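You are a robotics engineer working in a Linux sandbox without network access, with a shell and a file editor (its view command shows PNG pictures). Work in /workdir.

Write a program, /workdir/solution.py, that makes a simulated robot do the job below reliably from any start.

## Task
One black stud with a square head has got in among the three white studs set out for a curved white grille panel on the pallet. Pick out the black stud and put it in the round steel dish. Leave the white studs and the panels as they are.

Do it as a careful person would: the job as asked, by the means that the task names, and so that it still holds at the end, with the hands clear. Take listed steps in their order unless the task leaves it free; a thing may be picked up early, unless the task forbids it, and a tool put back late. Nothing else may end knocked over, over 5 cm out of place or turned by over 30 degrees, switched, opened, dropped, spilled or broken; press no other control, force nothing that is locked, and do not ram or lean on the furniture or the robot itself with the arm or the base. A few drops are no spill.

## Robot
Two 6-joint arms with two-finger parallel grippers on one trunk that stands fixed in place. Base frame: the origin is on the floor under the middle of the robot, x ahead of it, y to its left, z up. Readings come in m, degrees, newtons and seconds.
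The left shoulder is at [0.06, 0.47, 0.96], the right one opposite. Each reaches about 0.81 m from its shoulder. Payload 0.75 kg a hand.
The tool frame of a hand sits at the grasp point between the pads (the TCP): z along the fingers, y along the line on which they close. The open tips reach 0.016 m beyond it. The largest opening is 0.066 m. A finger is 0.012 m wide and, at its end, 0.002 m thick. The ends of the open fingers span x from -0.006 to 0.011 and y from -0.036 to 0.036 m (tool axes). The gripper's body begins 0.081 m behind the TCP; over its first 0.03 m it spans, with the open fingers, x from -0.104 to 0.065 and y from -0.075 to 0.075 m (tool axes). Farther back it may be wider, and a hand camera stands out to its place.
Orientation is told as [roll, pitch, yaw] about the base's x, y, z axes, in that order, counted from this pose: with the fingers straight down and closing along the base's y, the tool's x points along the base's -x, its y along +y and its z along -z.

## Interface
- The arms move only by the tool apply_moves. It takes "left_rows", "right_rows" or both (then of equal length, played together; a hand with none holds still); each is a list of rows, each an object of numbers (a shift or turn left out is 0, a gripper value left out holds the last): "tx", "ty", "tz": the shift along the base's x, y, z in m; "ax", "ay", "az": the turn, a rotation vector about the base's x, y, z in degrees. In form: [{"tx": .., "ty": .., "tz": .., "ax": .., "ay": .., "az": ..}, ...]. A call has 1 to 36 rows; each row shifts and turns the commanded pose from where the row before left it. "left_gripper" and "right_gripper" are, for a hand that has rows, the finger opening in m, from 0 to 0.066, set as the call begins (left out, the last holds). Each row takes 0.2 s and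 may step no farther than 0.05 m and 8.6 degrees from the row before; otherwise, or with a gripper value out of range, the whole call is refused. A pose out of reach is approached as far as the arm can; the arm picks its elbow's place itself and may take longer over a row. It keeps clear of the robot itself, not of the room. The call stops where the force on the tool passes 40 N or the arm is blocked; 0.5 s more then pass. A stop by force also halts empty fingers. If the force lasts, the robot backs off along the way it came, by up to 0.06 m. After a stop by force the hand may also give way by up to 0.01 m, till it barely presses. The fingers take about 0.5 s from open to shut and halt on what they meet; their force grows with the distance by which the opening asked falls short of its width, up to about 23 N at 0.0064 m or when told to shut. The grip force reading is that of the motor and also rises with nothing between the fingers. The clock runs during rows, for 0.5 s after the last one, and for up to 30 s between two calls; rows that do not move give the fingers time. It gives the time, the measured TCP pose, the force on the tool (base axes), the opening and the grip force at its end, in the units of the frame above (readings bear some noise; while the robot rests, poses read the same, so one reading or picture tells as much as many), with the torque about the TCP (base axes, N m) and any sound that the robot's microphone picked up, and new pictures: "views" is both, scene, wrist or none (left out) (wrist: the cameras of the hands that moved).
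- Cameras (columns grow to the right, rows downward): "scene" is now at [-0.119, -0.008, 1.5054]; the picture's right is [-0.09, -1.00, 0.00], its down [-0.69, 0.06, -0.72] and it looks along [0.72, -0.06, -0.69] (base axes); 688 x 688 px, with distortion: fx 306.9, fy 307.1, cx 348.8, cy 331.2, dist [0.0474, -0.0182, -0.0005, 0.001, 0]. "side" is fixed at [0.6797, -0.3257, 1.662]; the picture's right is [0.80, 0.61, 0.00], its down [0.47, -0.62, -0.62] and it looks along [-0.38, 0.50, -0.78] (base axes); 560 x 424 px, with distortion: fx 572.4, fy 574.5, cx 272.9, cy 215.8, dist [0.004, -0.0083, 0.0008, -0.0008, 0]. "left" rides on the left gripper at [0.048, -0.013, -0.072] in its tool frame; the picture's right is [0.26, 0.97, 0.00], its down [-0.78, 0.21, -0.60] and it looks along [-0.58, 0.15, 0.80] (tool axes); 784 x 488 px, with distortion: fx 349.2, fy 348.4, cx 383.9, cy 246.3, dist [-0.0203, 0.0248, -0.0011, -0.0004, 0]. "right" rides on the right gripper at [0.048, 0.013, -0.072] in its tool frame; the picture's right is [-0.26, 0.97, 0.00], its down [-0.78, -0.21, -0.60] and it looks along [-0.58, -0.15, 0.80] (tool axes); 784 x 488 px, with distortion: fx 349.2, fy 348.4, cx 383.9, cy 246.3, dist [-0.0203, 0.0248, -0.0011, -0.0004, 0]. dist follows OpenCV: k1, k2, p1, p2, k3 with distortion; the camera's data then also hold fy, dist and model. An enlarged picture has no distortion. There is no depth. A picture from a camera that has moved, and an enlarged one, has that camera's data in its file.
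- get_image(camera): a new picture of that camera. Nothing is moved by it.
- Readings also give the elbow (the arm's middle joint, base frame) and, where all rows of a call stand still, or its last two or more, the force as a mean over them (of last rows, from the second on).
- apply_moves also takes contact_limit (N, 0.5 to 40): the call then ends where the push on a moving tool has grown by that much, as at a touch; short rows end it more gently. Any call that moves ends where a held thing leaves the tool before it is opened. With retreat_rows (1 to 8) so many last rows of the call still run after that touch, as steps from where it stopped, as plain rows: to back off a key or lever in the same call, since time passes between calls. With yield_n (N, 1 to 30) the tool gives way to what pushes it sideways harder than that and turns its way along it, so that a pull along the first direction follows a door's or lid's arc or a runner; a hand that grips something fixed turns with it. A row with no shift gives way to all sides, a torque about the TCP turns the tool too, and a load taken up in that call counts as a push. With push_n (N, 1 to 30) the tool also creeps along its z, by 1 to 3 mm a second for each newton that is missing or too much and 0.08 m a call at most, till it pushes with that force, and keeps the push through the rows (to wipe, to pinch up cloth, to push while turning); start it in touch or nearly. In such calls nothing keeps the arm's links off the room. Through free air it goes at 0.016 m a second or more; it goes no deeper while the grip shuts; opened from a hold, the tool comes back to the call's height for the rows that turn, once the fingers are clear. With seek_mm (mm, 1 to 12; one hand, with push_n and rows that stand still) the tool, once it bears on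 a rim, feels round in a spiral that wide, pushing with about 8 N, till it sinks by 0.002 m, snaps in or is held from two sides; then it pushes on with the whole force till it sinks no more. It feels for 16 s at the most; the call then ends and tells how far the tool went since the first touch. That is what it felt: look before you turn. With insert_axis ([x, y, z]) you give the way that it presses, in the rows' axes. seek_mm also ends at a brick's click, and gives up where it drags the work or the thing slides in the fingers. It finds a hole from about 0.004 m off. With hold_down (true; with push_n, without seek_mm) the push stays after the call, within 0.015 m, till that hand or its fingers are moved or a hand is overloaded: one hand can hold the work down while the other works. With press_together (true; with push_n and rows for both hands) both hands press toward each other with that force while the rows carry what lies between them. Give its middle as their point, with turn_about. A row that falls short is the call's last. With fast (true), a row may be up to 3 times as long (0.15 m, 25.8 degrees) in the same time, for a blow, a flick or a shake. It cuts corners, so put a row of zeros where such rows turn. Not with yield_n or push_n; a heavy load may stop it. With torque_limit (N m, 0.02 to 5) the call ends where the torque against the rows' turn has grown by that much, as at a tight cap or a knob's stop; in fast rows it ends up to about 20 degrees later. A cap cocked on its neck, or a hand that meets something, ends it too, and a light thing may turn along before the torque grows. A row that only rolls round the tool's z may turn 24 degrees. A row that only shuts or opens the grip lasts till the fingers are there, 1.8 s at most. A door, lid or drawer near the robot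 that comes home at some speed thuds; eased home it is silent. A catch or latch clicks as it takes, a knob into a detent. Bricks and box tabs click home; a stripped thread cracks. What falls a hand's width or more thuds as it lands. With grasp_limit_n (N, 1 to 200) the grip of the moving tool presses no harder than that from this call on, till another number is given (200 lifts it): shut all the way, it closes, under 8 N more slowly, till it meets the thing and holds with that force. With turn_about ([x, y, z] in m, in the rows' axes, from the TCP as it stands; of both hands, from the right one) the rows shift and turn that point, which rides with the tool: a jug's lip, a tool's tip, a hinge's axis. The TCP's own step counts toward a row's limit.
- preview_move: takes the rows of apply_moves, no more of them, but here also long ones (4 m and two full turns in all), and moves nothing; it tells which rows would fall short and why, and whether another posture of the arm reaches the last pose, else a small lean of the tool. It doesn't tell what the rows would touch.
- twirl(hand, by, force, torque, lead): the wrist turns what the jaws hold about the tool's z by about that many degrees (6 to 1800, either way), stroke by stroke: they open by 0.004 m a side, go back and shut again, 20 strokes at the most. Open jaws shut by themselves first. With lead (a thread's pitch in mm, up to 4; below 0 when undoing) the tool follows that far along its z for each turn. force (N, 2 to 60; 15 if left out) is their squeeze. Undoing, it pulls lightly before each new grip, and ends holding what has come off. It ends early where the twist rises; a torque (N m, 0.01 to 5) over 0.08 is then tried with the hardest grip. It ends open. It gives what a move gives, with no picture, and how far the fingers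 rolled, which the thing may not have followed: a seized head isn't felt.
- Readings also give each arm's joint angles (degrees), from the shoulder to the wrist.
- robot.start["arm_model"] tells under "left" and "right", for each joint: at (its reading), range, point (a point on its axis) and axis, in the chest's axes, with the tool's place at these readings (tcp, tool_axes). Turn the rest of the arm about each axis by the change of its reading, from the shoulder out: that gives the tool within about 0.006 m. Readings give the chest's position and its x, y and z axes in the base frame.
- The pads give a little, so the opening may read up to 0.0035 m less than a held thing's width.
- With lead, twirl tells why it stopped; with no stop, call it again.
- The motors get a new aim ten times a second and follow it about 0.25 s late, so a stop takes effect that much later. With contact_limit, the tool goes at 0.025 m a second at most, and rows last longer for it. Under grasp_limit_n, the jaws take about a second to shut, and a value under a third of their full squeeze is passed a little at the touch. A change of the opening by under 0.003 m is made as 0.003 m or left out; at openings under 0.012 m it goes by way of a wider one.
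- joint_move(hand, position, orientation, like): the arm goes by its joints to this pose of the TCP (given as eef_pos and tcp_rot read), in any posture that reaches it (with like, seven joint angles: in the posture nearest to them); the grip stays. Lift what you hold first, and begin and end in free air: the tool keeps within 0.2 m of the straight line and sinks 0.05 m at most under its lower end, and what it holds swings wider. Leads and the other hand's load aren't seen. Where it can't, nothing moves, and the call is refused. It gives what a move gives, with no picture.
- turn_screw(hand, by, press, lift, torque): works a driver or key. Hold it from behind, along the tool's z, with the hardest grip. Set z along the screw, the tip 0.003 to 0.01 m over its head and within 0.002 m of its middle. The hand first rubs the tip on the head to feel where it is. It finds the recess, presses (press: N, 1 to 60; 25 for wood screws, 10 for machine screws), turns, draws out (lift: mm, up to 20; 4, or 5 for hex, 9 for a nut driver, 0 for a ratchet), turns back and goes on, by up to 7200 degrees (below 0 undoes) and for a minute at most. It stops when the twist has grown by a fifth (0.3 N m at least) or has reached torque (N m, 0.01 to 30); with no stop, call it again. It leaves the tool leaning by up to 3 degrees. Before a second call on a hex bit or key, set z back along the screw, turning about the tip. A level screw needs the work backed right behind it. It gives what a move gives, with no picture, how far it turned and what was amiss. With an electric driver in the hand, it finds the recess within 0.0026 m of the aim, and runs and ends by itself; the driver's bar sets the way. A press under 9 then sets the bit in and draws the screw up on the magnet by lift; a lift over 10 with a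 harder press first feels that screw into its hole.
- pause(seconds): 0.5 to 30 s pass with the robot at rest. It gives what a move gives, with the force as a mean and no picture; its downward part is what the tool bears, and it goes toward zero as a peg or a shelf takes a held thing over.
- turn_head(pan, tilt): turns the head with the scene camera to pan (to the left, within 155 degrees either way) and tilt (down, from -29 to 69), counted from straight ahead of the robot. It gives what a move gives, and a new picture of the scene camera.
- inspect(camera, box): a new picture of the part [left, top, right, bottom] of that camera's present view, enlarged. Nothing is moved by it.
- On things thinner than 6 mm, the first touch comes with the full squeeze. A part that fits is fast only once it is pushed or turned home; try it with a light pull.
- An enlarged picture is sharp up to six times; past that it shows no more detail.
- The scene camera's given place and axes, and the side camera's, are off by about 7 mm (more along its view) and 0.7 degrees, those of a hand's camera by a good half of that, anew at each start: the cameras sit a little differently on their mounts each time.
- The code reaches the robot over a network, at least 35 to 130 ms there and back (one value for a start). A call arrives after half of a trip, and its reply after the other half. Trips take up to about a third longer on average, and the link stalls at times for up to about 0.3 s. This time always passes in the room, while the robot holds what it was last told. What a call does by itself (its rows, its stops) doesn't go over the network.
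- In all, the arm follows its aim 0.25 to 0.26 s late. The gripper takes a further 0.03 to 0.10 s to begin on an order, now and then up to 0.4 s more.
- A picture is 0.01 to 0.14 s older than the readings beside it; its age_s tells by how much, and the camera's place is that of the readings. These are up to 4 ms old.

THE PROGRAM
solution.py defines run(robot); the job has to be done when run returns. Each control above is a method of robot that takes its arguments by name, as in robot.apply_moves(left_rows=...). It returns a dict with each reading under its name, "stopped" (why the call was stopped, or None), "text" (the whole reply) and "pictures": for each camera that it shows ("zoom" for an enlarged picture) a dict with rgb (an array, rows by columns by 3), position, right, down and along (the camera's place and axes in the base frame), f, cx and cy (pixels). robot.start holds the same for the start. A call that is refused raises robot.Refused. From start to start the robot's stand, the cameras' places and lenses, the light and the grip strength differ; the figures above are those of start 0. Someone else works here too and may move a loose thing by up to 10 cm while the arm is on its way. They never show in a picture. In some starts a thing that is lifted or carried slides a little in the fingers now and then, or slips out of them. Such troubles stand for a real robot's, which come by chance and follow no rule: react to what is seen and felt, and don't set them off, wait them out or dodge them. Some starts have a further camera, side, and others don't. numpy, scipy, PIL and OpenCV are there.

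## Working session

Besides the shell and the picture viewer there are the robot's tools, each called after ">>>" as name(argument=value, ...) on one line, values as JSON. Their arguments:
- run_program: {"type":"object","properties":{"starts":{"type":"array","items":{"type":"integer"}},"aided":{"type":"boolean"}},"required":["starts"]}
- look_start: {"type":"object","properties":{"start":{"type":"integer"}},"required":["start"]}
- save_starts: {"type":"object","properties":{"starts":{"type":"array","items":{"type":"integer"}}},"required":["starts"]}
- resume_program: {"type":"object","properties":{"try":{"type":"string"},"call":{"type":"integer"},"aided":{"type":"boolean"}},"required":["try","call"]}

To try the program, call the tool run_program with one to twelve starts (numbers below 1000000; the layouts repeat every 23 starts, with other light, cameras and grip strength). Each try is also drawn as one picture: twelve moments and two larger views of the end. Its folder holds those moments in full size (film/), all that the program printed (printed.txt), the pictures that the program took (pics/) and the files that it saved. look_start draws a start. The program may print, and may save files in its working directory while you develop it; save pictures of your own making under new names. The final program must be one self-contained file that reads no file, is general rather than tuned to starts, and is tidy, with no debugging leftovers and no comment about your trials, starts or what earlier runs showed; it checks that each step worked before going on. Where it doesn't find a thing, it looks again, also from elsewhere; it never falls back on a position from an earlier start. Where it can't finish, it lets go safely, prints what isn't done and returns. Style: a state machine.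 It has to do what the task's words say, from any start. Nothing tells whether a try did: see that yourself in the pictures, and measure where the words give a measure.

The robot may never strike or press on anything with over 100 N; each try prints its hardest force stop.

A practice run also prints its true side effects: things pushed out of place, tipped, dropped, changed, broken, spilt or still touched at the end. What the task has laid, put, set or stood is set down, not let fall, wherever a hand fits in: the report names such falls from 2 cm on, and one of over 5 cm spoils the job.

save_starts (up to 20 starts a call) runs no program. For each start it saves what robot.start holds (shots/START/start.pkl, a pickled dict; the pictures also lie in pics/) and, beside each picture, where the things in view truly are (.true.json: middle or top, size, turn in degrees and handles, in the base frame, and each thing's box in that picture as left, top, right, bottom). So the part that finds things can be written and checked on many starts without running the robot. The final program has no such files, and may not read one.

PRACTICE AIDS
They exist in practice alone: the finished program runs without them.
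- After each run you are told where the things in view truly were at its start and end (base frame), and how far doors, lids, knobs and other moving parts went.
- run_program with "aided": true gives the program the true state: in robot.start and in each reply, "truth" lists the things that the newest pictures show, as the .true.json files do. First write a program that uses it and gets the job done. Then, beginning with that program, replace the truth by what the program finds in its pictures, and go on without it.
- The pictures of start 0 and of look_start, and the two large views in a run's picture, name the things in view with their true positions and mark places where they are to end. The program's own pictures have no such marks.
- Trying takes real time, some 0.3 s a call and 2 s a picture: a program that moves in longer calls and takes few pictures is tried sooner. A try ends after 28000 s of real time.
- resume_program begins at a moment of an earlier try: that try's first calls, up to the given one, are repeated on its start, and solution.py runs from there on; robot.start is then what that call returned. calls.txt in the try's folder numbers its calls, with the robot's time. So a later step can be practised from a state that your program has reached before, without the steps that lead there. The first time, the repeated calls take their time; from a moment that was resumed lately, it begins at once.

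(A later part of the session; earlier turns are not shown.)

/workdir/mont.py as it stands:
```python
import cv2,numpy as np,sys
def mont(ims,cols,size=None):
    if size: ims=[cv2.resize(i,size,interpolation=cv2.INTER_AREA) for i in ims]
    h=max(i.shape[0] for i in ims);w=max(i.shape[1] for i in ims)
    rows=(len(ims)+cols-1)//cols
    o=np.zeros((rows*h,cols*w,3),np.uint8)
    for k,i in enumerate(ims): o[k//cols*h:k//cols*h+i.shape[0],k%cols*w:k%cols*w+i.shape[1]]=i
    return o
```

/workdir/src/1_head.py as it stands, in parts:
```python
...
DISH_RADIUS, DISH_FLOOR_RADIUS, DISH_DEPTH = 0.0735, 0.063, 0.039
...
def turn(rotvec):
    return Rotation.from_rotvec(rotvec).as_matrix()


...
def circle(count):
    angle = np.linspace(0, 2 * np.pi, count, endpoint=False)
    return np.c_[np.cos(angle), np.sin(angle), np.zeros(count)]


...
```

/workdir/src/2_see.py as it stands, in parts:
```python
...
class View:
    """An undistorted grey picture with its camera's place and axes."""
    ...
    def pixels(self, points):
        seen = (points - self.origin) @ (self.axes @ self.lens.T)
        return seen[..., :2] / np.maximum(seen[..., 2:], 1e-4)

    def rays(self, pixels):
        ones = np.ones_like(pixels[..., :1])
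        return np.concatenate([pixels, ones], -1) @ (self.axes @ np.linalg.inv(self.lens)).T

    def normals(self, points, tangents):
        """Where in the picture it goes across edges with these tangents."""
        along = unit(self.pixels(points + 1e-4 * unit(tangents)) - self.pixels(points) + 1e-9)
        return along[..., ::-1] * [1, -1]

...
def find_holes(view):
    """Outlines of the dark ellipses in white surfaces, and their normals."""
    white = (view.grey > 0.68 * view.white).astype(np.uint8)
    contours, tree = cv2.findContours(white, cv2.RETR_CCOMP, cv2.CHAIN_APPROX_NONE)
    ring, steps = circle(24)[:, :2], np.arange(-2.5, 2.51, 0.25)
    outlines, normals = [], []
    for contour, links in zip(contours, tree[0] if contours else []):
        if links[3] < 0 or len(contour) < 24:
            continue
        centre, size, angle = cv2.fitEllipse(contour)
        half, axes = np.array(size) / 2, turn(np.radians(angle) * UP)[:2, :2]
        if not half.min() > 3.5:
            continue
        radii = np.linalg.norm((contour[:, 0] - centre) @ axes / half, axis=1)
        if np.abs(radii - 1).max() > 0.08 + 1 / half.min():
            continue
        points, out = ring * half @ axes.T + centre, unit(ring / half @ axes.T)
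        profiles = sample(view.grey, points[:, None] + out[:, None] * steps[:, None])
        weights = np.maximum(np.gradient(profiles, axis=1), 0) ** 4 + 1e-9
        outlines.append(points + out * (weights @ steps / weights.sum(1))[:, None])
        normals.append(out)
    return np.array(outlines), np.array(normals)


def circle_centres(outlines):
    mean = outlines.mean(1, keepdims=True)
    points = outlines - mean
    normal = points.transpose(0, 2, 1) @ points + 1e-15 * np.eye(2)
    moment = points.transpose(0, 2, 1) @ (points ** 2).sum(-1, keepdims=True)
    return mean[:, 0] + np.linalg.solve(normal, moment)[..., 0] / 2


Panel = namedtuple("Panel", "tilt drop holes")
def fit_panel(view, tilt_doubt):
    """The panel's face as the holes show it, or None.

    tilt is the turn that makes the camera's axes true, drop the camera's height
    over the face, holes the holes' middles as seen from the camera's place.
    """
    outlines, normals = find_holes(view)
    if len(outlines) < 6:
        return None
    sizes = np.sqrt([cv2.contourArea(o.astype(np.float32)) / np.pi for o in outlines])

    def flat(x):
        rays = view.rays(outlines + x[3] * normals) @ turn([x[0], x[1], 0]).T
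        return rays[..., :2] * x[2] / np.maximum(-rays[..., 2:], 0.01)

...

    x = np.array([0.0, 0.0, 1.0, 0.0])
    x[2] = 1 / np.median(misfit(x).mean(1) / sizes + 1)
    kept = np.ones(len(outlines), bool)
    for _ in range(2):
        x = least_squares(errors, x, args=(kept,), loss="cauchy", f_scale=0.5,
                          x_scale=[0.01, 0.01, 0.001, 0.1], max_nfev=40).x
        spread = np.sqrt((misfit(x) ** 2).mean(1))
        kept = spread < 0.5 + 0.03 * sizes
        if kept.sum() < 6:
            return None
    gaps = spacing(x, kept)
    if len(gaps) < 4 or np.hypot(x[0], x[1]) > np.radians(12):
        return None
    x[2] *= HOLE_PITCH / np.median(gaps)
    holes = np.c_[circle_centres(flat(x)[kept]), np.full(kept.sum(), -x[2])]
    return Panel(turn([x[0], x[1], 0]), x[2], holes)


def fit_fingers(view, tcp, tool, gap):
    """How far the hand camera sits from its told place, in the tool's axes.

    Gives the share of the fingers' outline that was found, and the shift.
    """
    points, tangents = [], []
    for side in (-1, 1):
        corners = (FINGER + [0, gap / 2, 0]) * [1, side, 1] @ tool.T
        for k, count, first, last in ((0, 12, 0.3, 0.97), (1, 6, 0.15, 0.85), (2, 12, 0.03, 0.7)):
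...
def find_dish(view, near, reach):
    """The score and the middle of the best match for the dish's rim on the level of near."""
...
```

```bash
cd /workdir && cat lib.py b1.py common.py kin.py per.py
```

```text
import pickle,glob,time
exec(open('/workdir/src/1_head.py').read()+open('/workdir/src/2_see.py').read())
from mont import mont
from common import rot_of
np.set_printoptions(suppress=True,linewidth=220)
def draw_stud(v,st,size=240,g=.6):
    im=cv2.cvtColor((255*np.clip(v.grey/255,0,1)**g).astype(np.uint8),cv2.COLOR_GRAY2BGR)
    u=v.pixels(st.head);k=size/(v.lens[0,0]*.06/np.linalg.norm(st.head-v.origin))
    A=np.array([[k,0,size/2-k*u[0]],[0,k,size/2-k*u[1]]]);im=cv2.warpAffine(im,A,(size,size))
    for s in STUD_SOLIDS:
        h=cv2.convexHull(np.float32((v.pixels(s@st.axes.T+st.head)-u)*k+size/2))
        cv2.polylines(im,[np.int32(h*16)],True,(0,0,255),1,cv2.LINE_AA,4)
    cv2.putText(im,f'{st.score:.2f}',(2,12),0,.45,(0,200,255));return im
from lib import *
ims=[]
for st in (2,3,4,5):
    log=pickle.load(open(f'runs/006_start{st}/log.pkl','rb'));S=np.array(log[0][1]['truth'][0]['centre']);D=log[0][1]['truth'][1]['centre']
    v=View(log[2][1]['pictures']['zoom']);t=time.time();P=fit_panel(v,.003);z=v.origin[2]-P.drop;v.axes=P.tilt@v.axes
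    s=find_stud(v,np.r_[.65,0,z],.2);ims.append(draw_stud(v,s));t1=time.time()
    sc,d=find_dish(v,np.r_[.5,0,z+.002],.2)
    print(st,'scene z',round(z,4),np.degrees(Rotation.from_matrix(P.tilt).as_rotvec()).round(1),round(s.score,2),((s.head-S)*1e3).round(1),'dish',round(sc,2),((d-D)*1e3).round(1),round(t1-t,1),round(time.time()-t1,1))
    for i,(n,r) in enumerate(log[3:]):
        if i%10 not in (2,3,6,7):continue
        v=View(list(r['pictures'].values())[0]);P=fit_panel(v,.1)
        if P is None: print(st,n,None);continue
        v.axes=P.tilt@v.axes;z=v.origin[2]-P.drop;t=time.time();s=find_stud(v,np.r_[S[:2],z],.05)
        print(' ',n.ljust(6),len(P.holes),np.degrees(Rotation.from_matrix(P.tilt).as_rotvec()[:2]).round(1),round(z,4),round(s.score,2),((s.head-S)[:2]*1e3).round(1),round(np.degrees(np.arctan2(s.axes[1,0],s.axes[0,0]))),end='\n' if i%10==7 else ' |')
        if i%10 in(2,7):ims.append(draw_stud(v,s))
cv2.imwrite('m1.png',mont(ims,5))
import numpy as np, pickle
from scipy.spatial.transform import Rotation as Rot
R0=np.diag([-1.,1,-1])
def rot_of(r,h): return Rot.from_euler('xyz',r[h+'_tcp_rot'],degrees=True).as_matrix()@R0
def aim(az,el,roll=0):
    az,el=np.radians([az,el])
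    z=np.array([np.cos(az)*np.cos(el),np.sin(az)*np.cos(el),-np.sin(el)])
    y=np.array([-np.sin(az),np.cos(az),0]);return np.c_[np.cross(y,z),y,z]@Rot.from_euler('z',roll,degrees=True).as_matrix()
def proj(p,X):
    d=np.array(X)-p['position'];z=d@p['along']
    return p['cx']+p['f']*(d@p['right'])/z,p['cy']+p['f']*(d@p['down'])/z
def rows(p0,Ra,p1,Rb,n=None):
    rv=np.degrees(Rot.from_matrix(Rb@Ra.T).as_rotvec());d=np.array(p1)-p0
    n=n or int(max(np.linalg.norm(d)/0.03,np.linalg.norm(rv)/6))+1
    return [dict(zip(['tx','ty','tz','ax','ay','az'],map(float,np.r_[d,rv]/n)))]*n
def box(p,u,v,w,h=None):
    H,W=p['rgb'].shape[:2];h=h or w;u=np.clip(u,w,W-w);v=np.clip(v,h,H-h)
    return [int(u-w),int(v-h),int(u+w),int(v+h)]
class Arm:
    def __init__(s,robot,h):
        s.r=robot;s.h=h;s.p=np.array(robot.start[h+'_eef_pos']);s.R=rot_of(robot.start,h)
    def go(s,p,R=None,n=None,grip=None,still=0,**k):
        R=s.R if R is None else R
        if grip is not None:k[s.h+'_gripper']=grip
        r=s.r.apply_moves(**{s.h+'_rows':rows(s.p,s.R,p,R,n)+[{}]*still},**k);s.p=np.array(p,float);s.R=R
        e=np.degrees(Rot.from_matrix(rot_of(r,s.h)@R.T).as_rotvec())
        print(s.h,'t',r['t'],'cmd',s.p.round(4),'err mm',((r[s.h+'_eef_pos']-s.p)*1e3).round(1),'deg',e.round(1),'F',r[s.h+'_contact_force'],'gap',r[s.h+'_finger_gap'],r[s.h+'_finger_force'],r['stopped'])
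        return r
from common import *
class Kin:
    def __init__(s,start,h):
        m=start['arm_model'][h];k=[0,1,3,4,5,6]
        s.at=np.radians(np.array(m['at'])[k]);s.pt=np.array(m['point'])[k]+[0,0,.96];ax=np.array(m['axis'])[k];s.ax=ax/np.linalg.norm(ax,axis=1)[:,None]
        s.tcp=np.array(m['tcp'])+[0,0,.96];s.R=Rot.from_matrix(np.array(m['tool_axes']).T).as_matrix();s.k=k
    def fk(s,q,jac=False):
        R=np.eye(3);t=np.zeros(3);A=[];P=[]
        for i in range(6):
            a=R@s.ax[i];p=R@s.pt[i]+t;A.append(a);P.append(p)
            Q=Rot.from_rotvec(a*(q[i]-s.at[i])).as_matrix();R=Q@R;t=Q@(t-p)+p
        p=R@s.tcp+t
        if jac:return p,R@s.R,np.array([np.r_[np.cross(a,p-o),a] for a,o in zip(A,P)]).T
        return p,R@s.R
    def ik(s,p,R,q):
        q=np.array(q)
        for _ in range(50):
            a,B,J=s.fk(q,True);e=np.r_[p-a,Rot.from_matrix(R@B.T).as_rotvec()]
            if np.linalg.norm(e)<1e-7:break
            d=np.linalg.solve(J.T@J+1e-6*np.eye(6),J.T@e);q=q+d*min(1,.3/np.abs(d).max())
        return q
import numpy as np, cv2, pickle
from scipy.spatial.transform import Rotation as Rot
from scipy.optimize import least_squares, minimize
from scipy import ndimage
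class View:
    def __init__(s,p):
        s.K=np.array([[p['f'],0,p['cx']],[0,p.get('fy',p['f']),p['cy']],[0,0,1]])
        rgb=np.ascontiguousarray(p['rgb'])
        if 'dist' in p: rgb=cv2.undistort(rgb,s.K,np.array(p['dist'],float))
        s.rgb=rgb;s.gray=cv2.GaussianBlur(rgb.astype(np.float32).mean(2),(0,0),.7)
        s.o=np.array(p['position'],float);s.R=Rot.from_matrix(np.c_[p['right'],p['down'],p['along']]).as_matrix()
    def px(s,X):
        c=(np.asarray(X)-s.o)@s.R@s.K.T;return c[...,:2]/np.maximum(c[...,2:],1e-4)
    def rays(s,uv):
        uv=np.asarray(uv,float);return np.concatenate([uv,np.ones_like(uv[...,:1])],-1)@np.linalg.inv(s.K).T@s.R.T
    def onplane(s,uv,z):
        d=s.rays(uv);return s.o+d*((z-s.o[2])/np.minimum(d[...,2:],-1e-3))
def holes(v,n=24):
    g=v.gray;white=np.percentile(g,97)
    m=(g>.68*white).astype(np.uint8)
    cs,hi=cv2.findContours(m,cv2.RETR_CCOMP,cv2.CHAIN_APPROX_NONE);out=[]
    t=np.linspace(0,2*np.pi,n,endpoint=False)
    for c,h in zip(cs,hi[0]):
        if h[3]<0 or len(c)<30: continue
        (x,y),(a,b),an=cv2.fitEllipse(c)
        if min(a,b)<7: continue
        an=np.radians(an);U=np.array([[np.cos(an),-np.sin(an)],[np.sin(an),np.cos(an)]])
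        r=np.linalg.norm((c[:,0]-[x,y])@U/[a/2,b/2],axis=1)
        if np.abs(r-1).max()>.08+2/min(a,b): continue
        P=np.c_[a/2*np.cos(t),b/2*np.sin(t)]@U.T+[x,y];N=np.c_[b*np.cos(t),a*np.sin(t)]@U.T;N/=np.linalg.norm(N,axis=1)[:,None]
        k=np.arange(-2.5,2.51,.25);S=P[:,None]+N[:,None]*k[:,None]
        pr=ndimage.map_coordinates(g,[S[...,1],S[...,0]],order=1,mode='nearest');d=np.maximum(np.gradient(pr,axis=1),0)**4+1e-9
        out.append(P+N*((d*k).sum(1)/d.sum(1))[:,None])
    return np.array(out)
def circ(P):
    c=P.mean(1,keepdims=True);Q=P-c
    A=np.concatenate([2*Q,np.ones_like(Q[...,:1])],-1);b=(Q**2).sum(-1)
    x=np.linalg.solve(A.transpose(0,2,1)@A+1e-15*np.eye(3),(A.transpose(0,2,1)@b[...,None]))[...,0]
    return c[:,0]+x[:,:2],np.sqrt(x[:,2]+(x[:,:2]**2).sum(1))
RH=.0072
def level(v,H):
    "true tilt and height of the camera over the plane"
    D=v.rays(H);size=np.sqrt([cv2.contourArea(h.astype(np.float32)) for h in H])
    def res(x,keep):
        d=D[keep]@Rot.from_rotvec([x[0],x[1],0]).as_matrix().T
        P=d[...,:2]*x[2]/np.maximum(-d[...,2:],1e-2);c=P.mean(1,keepdims=True)
        c=circ(P)[0][:,None]
        return (np.linalg.norm(P-c,axis=2)/RH-1)*size[keep,None]/2
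    keep=np.ones(len(H),bool);x=[0,0,v.o[2]-.96]
    for it in range(3):
        x=least_squares(lambda x:res(x,keep).ravel(),x,loss='cauchy',f_scale=.5,x_scale=[.01,.01,.001]).x
        e=np.sqrt((res(x,np.ones(len(H),bool))**2).mean(1));keep=e<max(.8,np.median(e)*1.5)
    return x,keep,np.median(e)
def levelled(v):
    H=holes(v);x,keep,e=level(v,H);v.R=Rot.from_rotvec([x[0],x[1],0]).as_matrix()@v.R
    return v.o[2]-x[2]
def parts(d):
    rs,h1,b,h2,c,h3,ch=d
    t=np.linspace(0,2*np.pi,16,endpoint=False)
    ring=lambda r,z:np.c_[r*np.cos(t),r*np.sin(t),z+0*t]
    sq=lambda a,z:np.array([[sx*p,sy*q,z] for sx in(-1,1) for sy in(-1,1) for p,q in((a,a-ch),(a-ch,a))])
    return [np.r_[ring(rs,0),ring(rs,h1+.002)],np.r_[sq(b,h1),sq(b,h2)],np.r_[sq(c,h2),sq(c,h3-.002),sq(c-.0015,h3)]]
def hulls(v,P,R,t): return [cv2.convexHull(v.px(p@R.T+t).astype(np.float32))[:,0].astype(float) for p in P]
def sdist(Hs,pts):
    ds=[];ns=[]
    for h in Hs:
        e=np.roll(h,-1,0)-h;n=np.c_[e[:,1],-e[:,0]]/(np.linalg.norm(e,axis=1)[:,None]+1e-9)
        d=pts@n.T-(h*n).sum(1);k=d.argmax(1);ds.append(d.max(1));ns.append(n[k])
    k=np.argmin(ds,0);i=np.arange(len(pts));return np.array(ds)[k,i],np.array(ns)[k,i]
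def edges(v):
    g=v.gray;white=np.percentile(g,97)
    gx=cv2.Sobel(g,cv2.CV_32F,1,0)/8;gy=cv2.Sobel(g,cv2.CV_32F,0,1)/8
    E=cv2.Canny((gx*8/white*200).astype(np.int16),(gy*8/white*200).astype(np.int16),100,160,L2gradient=True)
    y,x=np.nonzero(E);n=np.c_[gx[y,x],gy[y,x]];n/=np.linalg.norm(n,axis=1)[:,None];p=np.c_[x,y].astype(float)
    m=np.hypot(gx,gy);a,b,c=[ndimage.map_coordinates(m,(p+k*n).T[::-1],order=1,mode='nearest') for k in(-1,0,1)]
    p+=n*np.clip(.5*(a-c)/np.minimum(a-2*b+c,-1e-6),-1,1)[:,None]
    return p,n
Rz=lambda a:Rot.from_euler('z',a).as_matrix()
def coarse(v,z,c,w):
    g=np.arange(-w,w,.0015);C=np.stack(np.meshgrid(c[0]+g,c[1]+g,[z]),-1).reshape(-1,3)
    f=C-v.o;f[:,2]=0;f/=np.linalg.norm(f,axis=1)[:,None];l=np.cross([0,0,1],f)
    def samp(L):
        L=np.array(L)*1e-3;X=C[:,None]+f[:,None]*L[:,:1]+l[:,None]*L[:,1:2]+np.array([0,0,1])*L[:,2:]
        u=v.px(X);return np.clip(ndimage.map_coordinates(v.gray,[u[...,1],u[...,0]],order=1,cval=100)/np.percentile(v.gray,97),.15,.6)
    ins=samp([(-4,0,0)]+[(0,y,z) for y in(-4,0,4) for z in(1,4,8)]+[(0,y,z) for y in(-8,-4,0,4,8) for z in(15,19,23,26)])
    out=samp([(-8*np.cos(a),8*np.sin(a),0) for a in np.linspace(-1.5,1.5,7)]+[(0,y,z) for y in(-7.5,7.5) for z in(2,4)])
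    s=out.mean(1)-3*ins.mean(1)+.3;return C[s.argmax()],s.max()
```

```bash
cd /workdir && cat > b2.py <<'E'
from lib import *
log=pickle.load(open(f'runs/006_start2/log.pkl','rb'))
p=log[2][1]['pictures']['zoom'];print({k:v for k,v in p.items() if k!='rgb'},p['rgb'].shape)
v=View(p);o,n=find_holes(v);print(o.shape,v.white)
src=open('src/2_see.py').read().replace("        kept = spread <","        print(x,np.percentile(spread,[10,50,90]),np.median(sizes))\n        kept = spread <").replace("    if len(gaps) < 4","    print(gaps)\n    if len(gaps) < 4")
exec(src)
print(fit_panel(v,.003))
E
python3 b2.py
```

```text
{'position': array([-0.1135, -0.0001,  1.5159]), 'right': array([-0.0015, -1.    ,  0.    ]), 'down': array([-0.6017,  0.0009, -0.7987]), 'along': array([ 0.7987, -0.0012, -0.6017]), 'f': 2143.2, 'cx': 342.9, 'cy': 423.0, 'age_s': 0.037} (688, 688, 3)
(83, 24, 2) 223.10027
[0.00096871 0.11333618 0.54495876 3.17052596] [0.12025474 0.15785132 0.31125305] 9.10287877585089
[0.00096867 0.11334182 0.54495712 3.17070793] [0.12025447 0.15785226 0.31124667] 9.10287877585089
[]
None
```

```bash
cd /workdir && cat > b2.py <<'E'
from lib import *
import matplotlib; matplotlib.use('Agg'); import matplotlib.pyplot as plt
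fig,ax=plt.subplots(1,2,figsize=(13,7))
for st in (2,3,4,5):
    log=pickle.load(open(f'runs/006_start{st}/log.pkl','rb'));S=np.array(log[0][1]['truth'][0]['centre'])
    v=View(log[2][1]['pictures']['zoom']);o,n=find_holes(v)
    r=v.rays(o);P=(v.origin+r*((.96-v.origin[2])/r[...,2:]))[...,:2];c=circle_centres(P)
    rad=np.linalg.norm(P-c[:,None],axis=2)
    d=np.sort(np.linalg.norm(c[:,None]-c,axis=2),axis=1)
    print(st,S,len(c),np.percentile(d[:,1],[5,25,50,75,95]).round(4),np.percentile(d[:,3],[5,25,50,75,95]).round(4),np.median(rad,0)[::3].round(4))
    if st==2:
        ax[0].plot(P[...,1].T,P[...,0].T,'k',lw=.5);ax[0].plot(S[1],S[0],'r*');ax[0].set_aspect(1)
        ax[1].imshow(log[2][1]['pictures']['zoom']['rgb'])
plt.tight_layout();plt.savefig('m1.png',dpi=90)
E
python3 b2.py
```

```text
Traceback (most recent call last):
  File "/workdir/b2.py", line 2, in <module>
    import matplotlib; matplotlib.use('Agg'); import matplotlib.pyplot as plt
    ^^^^^^^^^^^^^^^^^
ModuleNotFoundError: No module named 'matplotlib'
```

```bash
cd /workdir && cat > b2.py <<'E'
from lib import *
for st in (2,3,4,5):
    log=pickle.load(open(f'runs/006_start{st}/log.pkl','rb'));S=np.array(log[0][1]['truth'][0]['centre'])
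    v=View(log[2][1]['pictures']['zoom']);o,n=find_holes(v)
    r=v.rays(o);P=(v.origin+r*((.96-v.origin[2])/r[...,2:]))[...,:2];c=circle_centres(P)
    rad=np.linalg.norm(P-c[:,None],axis=2)
    d=np.sort(np.linalg.norm(c[:,None]-c,axis=2),axis=1)
    print(st,S,len(c),np.percentile(d[:,1],[5,25,50,75,95]).round(4),np.percentile(d[:,3],[5,25,50,75,95]).round(4),np.median(rad,0)[::3].round(4))
    if st==2:
        im=np.full((688,688,3),255,np.uint8)
        for p in P: cv2.polylines(im,[np.int32((344-(p-S[:2]-[.05,0])[:,::-1]*1600)*16)],True,(0,0,0),1,cv2.LINE_AA,4)
        cv2.imwrite('m1.png',np.hstack([im,log[2][1]['pictures']['zoom']['rgb'][...,::-1]]))
E
python3 b2.py && echo ok
```

```text
2 [ 0.663 -0.003  0.974] 83 [0.0247 0.0251 0.0252 0.0252 0.0253] [0.0253 0.0257 0.0266 0.0276 0.037 ] [0.0071 0.0072 0.0071 0.007  0.0073 0.007  0.0071 0.0071]
3 [ 0.613 -0.003  0.974] 84 [0.0248 0.0252 0.0253 0.0254 0.0254] [0.0253 0.0258 0.0268 0.0278 0.0372] [0.0071 0.0072 0.0072 0.0071 0.0073 0.0071 0.0071 0.0072]
4 [0.663 0.047 0.974] 85 [0.025  0.0257 0.0259 0.0261 0.0263] [0.0259 0.0261 0.027  0.0281 0.0372] [0.0072 0.0074 0.0072 0.0071 0.0075 0.0073 0.0072 0.0072]
5 [ 0.663 -0.003  0.974] 100 [0.0253 0.0263 0.0264 0.0265 0.0266] [0.0263 0.0265 0.0274 0.0285 0.0383] [0.0073 0.0073 0.0073 0.0072 0.0076 0.0072 0.0073 0.0073]
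ok
```

View /workdir/m1.png

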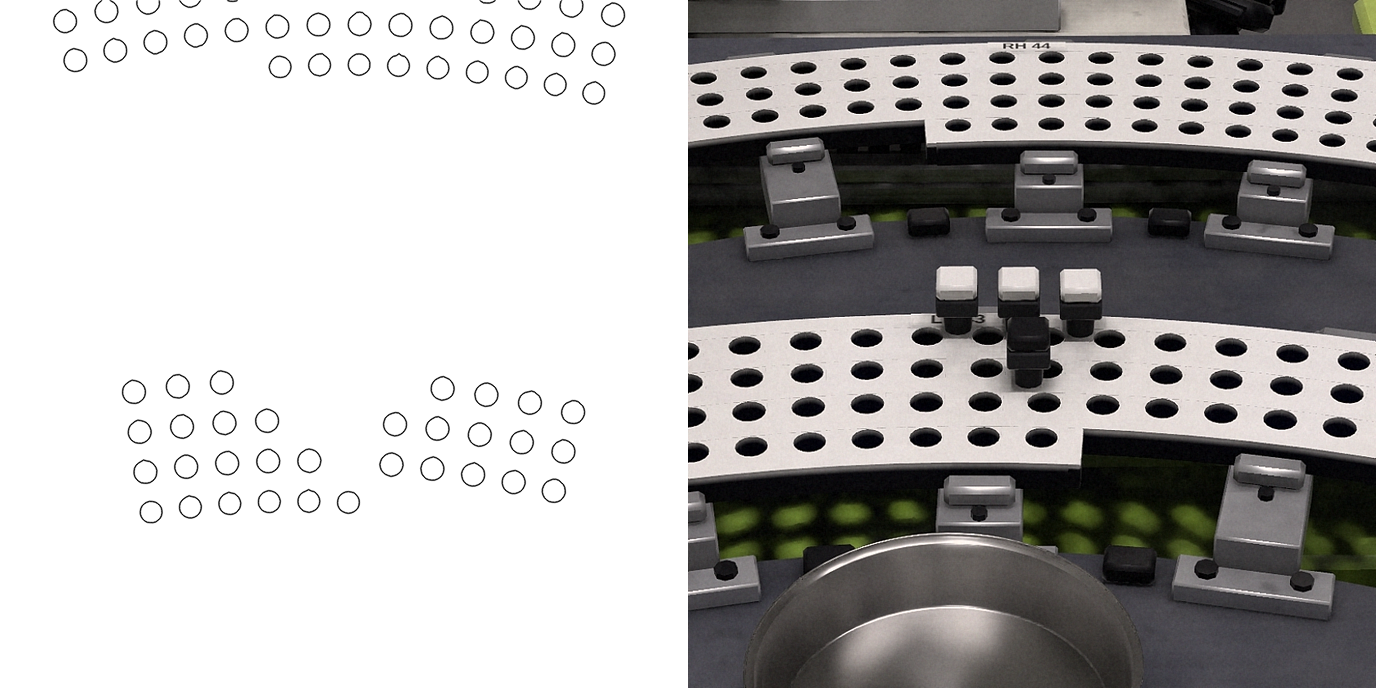

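```bash
cd /workdir && python3 - <<'E'
s=open('src/2_see.py').read()
s=s.replace('''    """Outlines of the dark ellipses in white surfaces, and their normals."""''','''    """Outlines of the dark ellipses in white surfaces."""''')
s=s.replace("    outlines, normals = [], []\n","    outlines = []\n").replace("        normals.append(out)\n    return np.array(outlines), np.array(normals)","    return np.array(outlines)")
s=s.replace("    outlines, normals = find_holes(view)","    outlines = find_holes(view)")
a=s.index("    def flat(x):");b=s.index("def fit_fingers")
s=s[:a]+'''    rays = view.rays(outlines)

    def flat(x):
        true = rays @ turn([x[0], x[1], 0]).T
        return true[..., :2] * x[2] / np.maximum(-true[..., 2:], 0.01)

    def misfit(x):
        points = flat(x)
        radii = np.linalg.norm(points - circle_centres(points)[:, None], axis=2)
        return (radii / HOLE_RADIUS - 1) * sizes[:, None]

    def errors(x, kept):
        return np.r_[np.arcsinh(2 * misfit(x)[kept]).ravel() / 2, x[:2] / tilt_doubt]

    x = np.array([0.0, 0.0, 1.0])
    x[2] = 1 / np.median(misfit(x).mean(1) / sizes + 1)
    kept = np.ones(len(outlines), bool)
    for _ in range(2):
        x = least_squares(errors, x, args=(kept,), x_scale=[0.01, 0.01, 0.001], max_nfev=40).x
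        kept = np.sqrt((misfit(x) ** 2).mean(1)) < 0.5 + 0.03 * sizes
        if kept.sum() < 6:
            return None
    centres = circle_centres(flat(x)[kept])
    gaps = np.sort(np.linalg.norm(centres[:, None] - centres, axis=2), axis=1)[:, 1]
    gaps = gaps[np.abs(gaps / HOLE_PITCH - 1) < 0.12]
    if len(gaps) < 4 or np.hypot(x[0], x[1]) > np.radians(12):
        return None
    holes = np.c_[centres, np.full(len(centres), -x[2])] * HOLE_PITCH / np.median(gaps)
    return Panel(turn([x[0], x[1], 0]), -holes[0, 2], holes)


'''+s[b:]
open('src/2_see.py','w').write(s)
E
python3 b1.py && echo OK
```

```text
2 scene z 0.9569 [ 0.1 -0.   0. ] 0.37 [-2.3  3.4  1.9] dish 0.36 [108.  -96.   17.9] 0.9 0.8
  right  20 [ 1.9 -0. ] 0.9629 0.28 [-10.1   3.6] -2 |  rightz 19 [ 1.7 -0. ] 0.9625 0.44 [-10.1   3.3] 2 |  right  15 [1.7 0. ] 0.9615 0.34 [-9.8  2.5] -8 |  rightz 7 [1.7 0.3] 0.9608 0.43 [-9.5  2.8] -4
  left   23 [-1.4  0.7] 0.9643 0.32 [5.7 0. ] -2 |  leftz  17 [-1.   0.9] 0.9627 0.38 [6.4 0. ] -2 |  left   14 [-1.1  1. ] 0.9628 0.41 [5.1 1.3] 24 |  leftz  11 [-0.7  0.8] 0.9625 0.36 [10.2 -2. ] 4
3 scene z 0.9609 [ 0. -0.  0.] 0.39 [-6.6 16.   5.9] dish 0.34 [102.   18.   21.9] 0.9 0.9
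  right  38 [-1.6 -0.6] 0.968 0.24 [ 5.5 -8.4] 14 |  rightz 21 [-2.4 -0.2] 0.9629 0.37 [ 8.3 -7.3] 0 |  right  27 [-2.  -0.5] 0.966 0.3 [ 4.7 -7.6] 14 |  rightz 11 [-2.6 -0.2] 0.9626 0.35 [ 8. -6.] 2
  left   32 [-2.1 -1.2] 0.9604 0.28 [-4.6  3.6] -8 |  leftz  28 [-1.7 -1.4] 0.9591 0.36 [-2.9  2.9] -8 |  left   26 [-2.  -1.1] 0.9581 0.26 [-4.3  2.6] -8 |  leftz  16 [-1.8 -1.2] 0.9573 0.38 [-2.7  1.7] -4
4 scene z 0.9679 [0.3 0.2 0. ] 0.38 [ -2.3 -18.   12.9] dish 0.41 [ 10.  -16.   28.9] 0.7 0.6
  right  22 [-0.2  1.5] 0.9625 0.32 [-16.4  13.3] 18 |  rightz 22 [-0.4  1.7] 0.9628 0.38 [-21.7   8.3] 18 |  right  16 [-0.3  1.9] 0.9606 0.34 [-16.7   6.3] -18 |  rightz 16 [-0.4  2.1] 0.9606 0.38 [-19.    4.4] 18
  left   33 [0.2 0. ] 0.9625 0.24 [ 4.6 -0.3] 78 |  leftz  20 [ 0.4 -0.2] 0.9625 0.37 [4.  1.3] 0 |  left   22 [ 0.4 -0. ] 0.9617 0.25 [2.8 2.2] -6 |  leftz  9 [0.6 0.2] 0.9603 0.34 [5.7 0.7] -4
5 scene z 0.976 [-0.   0.2  0. ] 0.36 [-17.  -15.4  21. ] dish 0.4 [ -4. -13.  37.] 1.0 0.7
  right  14 [ 5.1 -0.5] 0.9565 0.29 [-1.4  4.3] 4 |  rightz 17 [ 4.8 -0.8] 0.9582 0.38 [-4.1  1.9] 2 |  right  15 [ 4.9 -0.5] 0.9559 0.31 [-2.  2.] 86 |  rightz 7 [ 4.8 -0.4] 0.9556 0.38 [-3.   1.3] 86
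  left   23 [-0.7 -0.4] 0.9607 0.34 [1.3 8.4] 30 |  leftz  18 [-0.6 -0.5] 0.9612 0.38 [0.  9.6] 32 |  left   16 [-0.6 -0.4] 0.9599 0.43 [2.4 8.7] -6 |  leftz  8 [-0.6 -0.2] 0.9592 0.46 [4.6 7.7] 4
OK
```

View /workdir/m1.png

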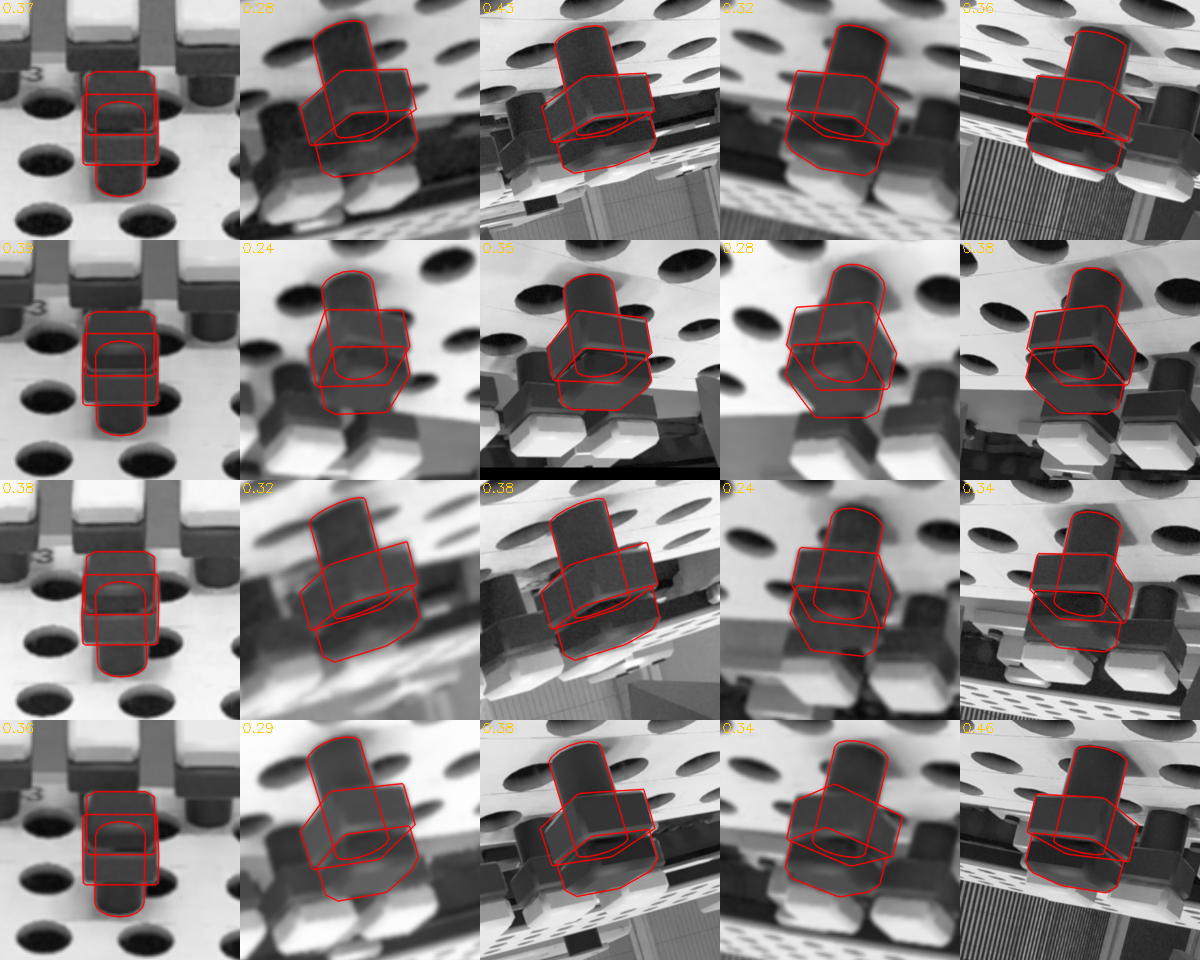

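```bash
cd /workdir && python3 - <<'E'
import pickle,numpy as np
s=pickle.load(open('shots/0/start.pkl','rb'))
print([k for k in s]);print(s['arm_model']['left']);print(s['chest position'],s['chest axes'])
log=pickle.load(open('runs/006_start2/log.pkl','rb'))
for i in (0,1,2,3,4):print(log[i][0],[k for k in log[i][1]], {k:[kk for kk in p] for k,p in log[i][1]['pictures'].items()})
print(log[3][1]['text'][:1500]);print(log[0][1]['truth'])
E
ls runs runs/007_start3; cat show.py mont.py
```

```text
['stopped', 'text', 't', 'left_eef_pos', 'left_tcp_rot', 'left_contact_force', 'left_wrist_torque', 'left_finger_gap', 'left_finger_force', 'left_joint angles', 'left_elbow', 'right_eef_pos', 'right_tcp_rot', 'right_contact_force', 'right_wrist_torque', 'right_finger_gap', 'right_finger_force', 'right_joint angles', 'right_elbow', 'chest position', 'chest axes', 'head pan, tilt', 'pictures', 'arm_model']
{'at': [60.26, 21.9, 0.0, 42.01, -0.04, 116.82, 60.17], 'range': [[-175.0, 175.0], [-104.0, 70.0], [0.0, 0.0], [2.0, 178.0], [-175.0, 175.0], [-105.0, 126.0], [-175.0, 175.0]], 'point': [[0.06, 0.47, -0.048], [0.06, 0.47, 0.0], [0.06, 0.47, 0.0], [0.1429, 0.3249, 0.2561], [0.232, 0.1689, 0.3441], [0.2766, 0.0909, 0.388], [0.2759, 0.0921, 0.2833]], 'axis': [[0.0, 0.0, -1.0], [0.8683, 0.496, 0.0], [0.0, 0.0, 0.0], [0.8683, 0.496, 0.0], [-0.4455, 0.7799, -0.4397], [0.8682, 0.4963, 0.0007], [0.0058, -0.0115, 0.9999]], 'slides': [False, False, False, False, False, False, False], 'tcp': [0.2755, 0.0932, 0.1883], 'tool_axes': [[-1.0, 0.0005, 0.005], [0.0005, 0.9999, 0.0115], [-0.005, 0.0115, -0.9999]]}
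[-0.0002, 0.0001, 0.96] [[1.0, 0.0, 0.0], [0.0, 1.0, 0.0], [0.0, 0.0, 1.0]]
scene ['stopped', 'text', 't', 'left_eef_pos', 'left_tcp_rot', 'left_contact_force', 'left_wrist_torque', 'left_finger_gap', 'left_finger_force', 'left_joint angles', 'left_elbow', 'right_eef_pos', 'right_tcp_rot', 'right_contact_force', 'right_wrist_torque', 'right_finger_gap', 'right_finger_force', 'right_joint angles', 'right_elbow', 'chest position', 'chest axes', 'head pan, tilt', 'truth', 'pictures'] {'scene': ['position', 'right', 'down', 'along', 'f', 'cx', 'cy', 'fy', 'dist', 'model', 'age_s', 'rgb']}
z2 ['stopped', 'text', '2.04 times; it has an f, cx and cy of its own', 'truth', 'pictures'] {'zoom': ['position', 'right', 'down', 'along', 'f', 'cx', 'cy', 'age_s', 'rgb']}
z6 ['stopped', 'text', '6.04 times; it has an f, cx and cy of its own', 'truth', 'pictures'] {'zoom': ['position', 'right', 'down', 'along', 'f', 'cx', 'cy', 'age_s', 'rgb']}
right ['stopped', 'text', 't', 'left_eef_pos', 'left_tcp_rot', 'left_contact_force', 'left_mean force', 'left_wrist_torque', 'left_finger_gap', 'left_finger_force', 'left_joint angles', 'left_elbow', 'right_eef_pos', 'right_tcp_rot', 'right_contact_force', 'right_mean force', 'right_wrist_torque', 'right_finger_gap', 'right_finger_force', 'right_joint angles', 'right_elbow', "right joints allow a turn about the tool's z of", 'chest position', 'chest axes', 'head pan, tilt', 'truth', 'pictures'] {'right': ['position', 'right', 'down', 'along', 'f', 'cx', 'cy', 'fy', 'dist', 'model', 'age_s', 'rgb']}
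rightz ['stopped', 'text', '2.43 times; it has an f, cx and cy of its own', 'truth', 'pictures'] {'zoom': ['position', 'right', 'down', 'along', 'f', 'cx', 'cy', 'age_s', 'rgb']}
t: 11.1
left_eef_pos: [0.3037, 0.4019, 1.2026]
left_tcp_rot: [-0.7, 0.8, 0.2]
left_contact_force: [4.2, -2.7, 1.4]
left_mean force: [4.32, -2.28, 0.62]
left_wrist_torque: [0.0, -0.25, 0.05]
left_finger_gap: 0.066
left_finger_force: 0.2
left_joint angles: [14.9, -13.4, 0.0, 76.3, 1.0, 117.7, 15.6]
left_elbow: [0.0492, 0.4731, 1.266]
right_eef_pos: [0.565, -0.0826, 1.0673]
right_tcp_rot: [0.8, -60.0, 37.8]
right_contact_force: [-16.4, -10.4, -3.1]
right_mean force: [-15.23, -11.37, -3.47]
right_wrist_torque: [-0.31, 0.31, 0.06]
right_finger_gap: 0.0439
right_finger_force: 0.1
right_joint angles: [37.1, 22.0, 0.0, 77.4, 4.0, 20.8, -4.2]
right_elbow: [0.1941, -0.3687, 1.2161]
right joints allow a turn about the tool's z of: [180.0, -170.0]
chest position: [0.0002, -0.0001, 0.96]
chest axes: [[1.0, 0.0, 0.0], [0.0, 1.0, 0.0], [0.0, 0.0, 1.0]]
head pan, tilt: [-0.1, 37.0]
[{'name': 'grille stud', 'centre': [0.663, -0.003, 0.974], 'size': [0.019, 0.019, 0.029], 'yaw': -90.0, 'tilt': 0, 'foot_top_z': [0.96, 0.989]}, {'name': 'steel parts dish', 'centre': [0.48, 0.03, 0.941], 'size': [0.15, 0.146, 0.042], 'yaw': -90.0, 'tilt': 0, 'foot_top_z': [0.92, 0.962]}]
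runs:
003_start2
004_start2
005_start6
006_start2
006_start3
006_start4
006_start5
007_start3
008_start2
008_start5

runs/007_start3:
calls.txt
film
film.png
log.pkl
pics
printed.txt
solution.py
import sys,glob
from mont import *
pat=sys.argv[1];cols=int(sys.argv[2]);w=int(sys.argv[3]);g=float(sys.argv[4]) if len(sys.argv)>4 else 1
fs=sorted(sum([glob.glob(p) for p in pat.split(',')],[]))
ims=[]
for f in fs:
    i=cv2.imread(f);i=cv2.resize(i,(w,int(w*i.shape[0]/i.shape[1])),interpolation=cv2.INTER_AREA);i=(255*(i/255)**g).astype(np.uint8)
    cv2.putText(i,f.split('/')[1][:14]+' '+f.split('/')[-1][:-4],(3,14),0,.45,(0,255,255));ims.append(i)
cv2.imwrite('m1.png',mont(ims,cols))
import cv2,numpy as np,sys
def mont(ims,cols,size=None):
    if size: ims=[cv2.resize(i,size,interpolation=cv2.INTER_AREA) for i in ims]
    h=max(i.shape[0] for i in ims);w=max(i.shape[1] for i in ims)
    rows=(len(ims)+cols-1)//cols
    o=np.zeros((rows*h,cols*w,3),np.uint8)
    for k,i in enumerate(ims): o[k//cols*h:k//cols*h+i.shape[0],k%cols*w:k%cols*w+i.shape[1]]=i
    return o
```

```bash
cd /workdir && cat > b3.py <<'E'
from lib import *
ims=[]
for st in (2,3,4,5):
    log=pickle.load(open(f'runs/006_start{st}/log.pkl','rb'));D=np.array(log[0][1]['truth'][1]['centre']);D[2]=.962
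    v=View(log[2][1]['pictures']['zoom']);P=fit_panel(v,.003);z=v.origin[2]-P.drop
    for k in (0,1):
        p=list(log[k][1]['pictures'].values())[0];v=View(p);v.axes=P.tilt@v.axes
        sc,d=find_dish(v,np.r_[.5,0,z+.002],.25)
        print(st,k,round(sc,2),((d-D)*1e3).round(1))
        u=v.pixels(D);kk=300/(v.lens[0,0]*.24/.8);A=np.array([[kk,0,150-kk*u[0]],[0,kk,150-kk*u[1]]])
        im=cv2.warpAffine((255*(p['rgb'][...,::-1]/255)**.7).astype(np.uint8),A,(300,300),flags=cv2.INTER_CUBIC)
        for q in v.pixels(d+circle(24)*DISH_RADIUS): cv2.circle(im,tuple(np.int32((q-u)*kk+150)),1,(0,0,255),-1)
        ims.append(im)
cv2.imwrite('m1.png',mont(ims,4))
E
python3 b3.py
```

```text
2 0 0.5 [-1.   4.  -3.1]
2 1 0.54 [-2.   4.  -3.1]
3 0 0.55 [-6.  16.   0.9]
3 1 0.59 [-6.  16.   0.9]
4 0 0.55 [  5.  -14.    7.9]
4 1 0.61 [  0.  -17.    7.9]
5 0 0.49 [-11. -11.  16.]
5 1 0.56 [-14. -13.  16.]
```

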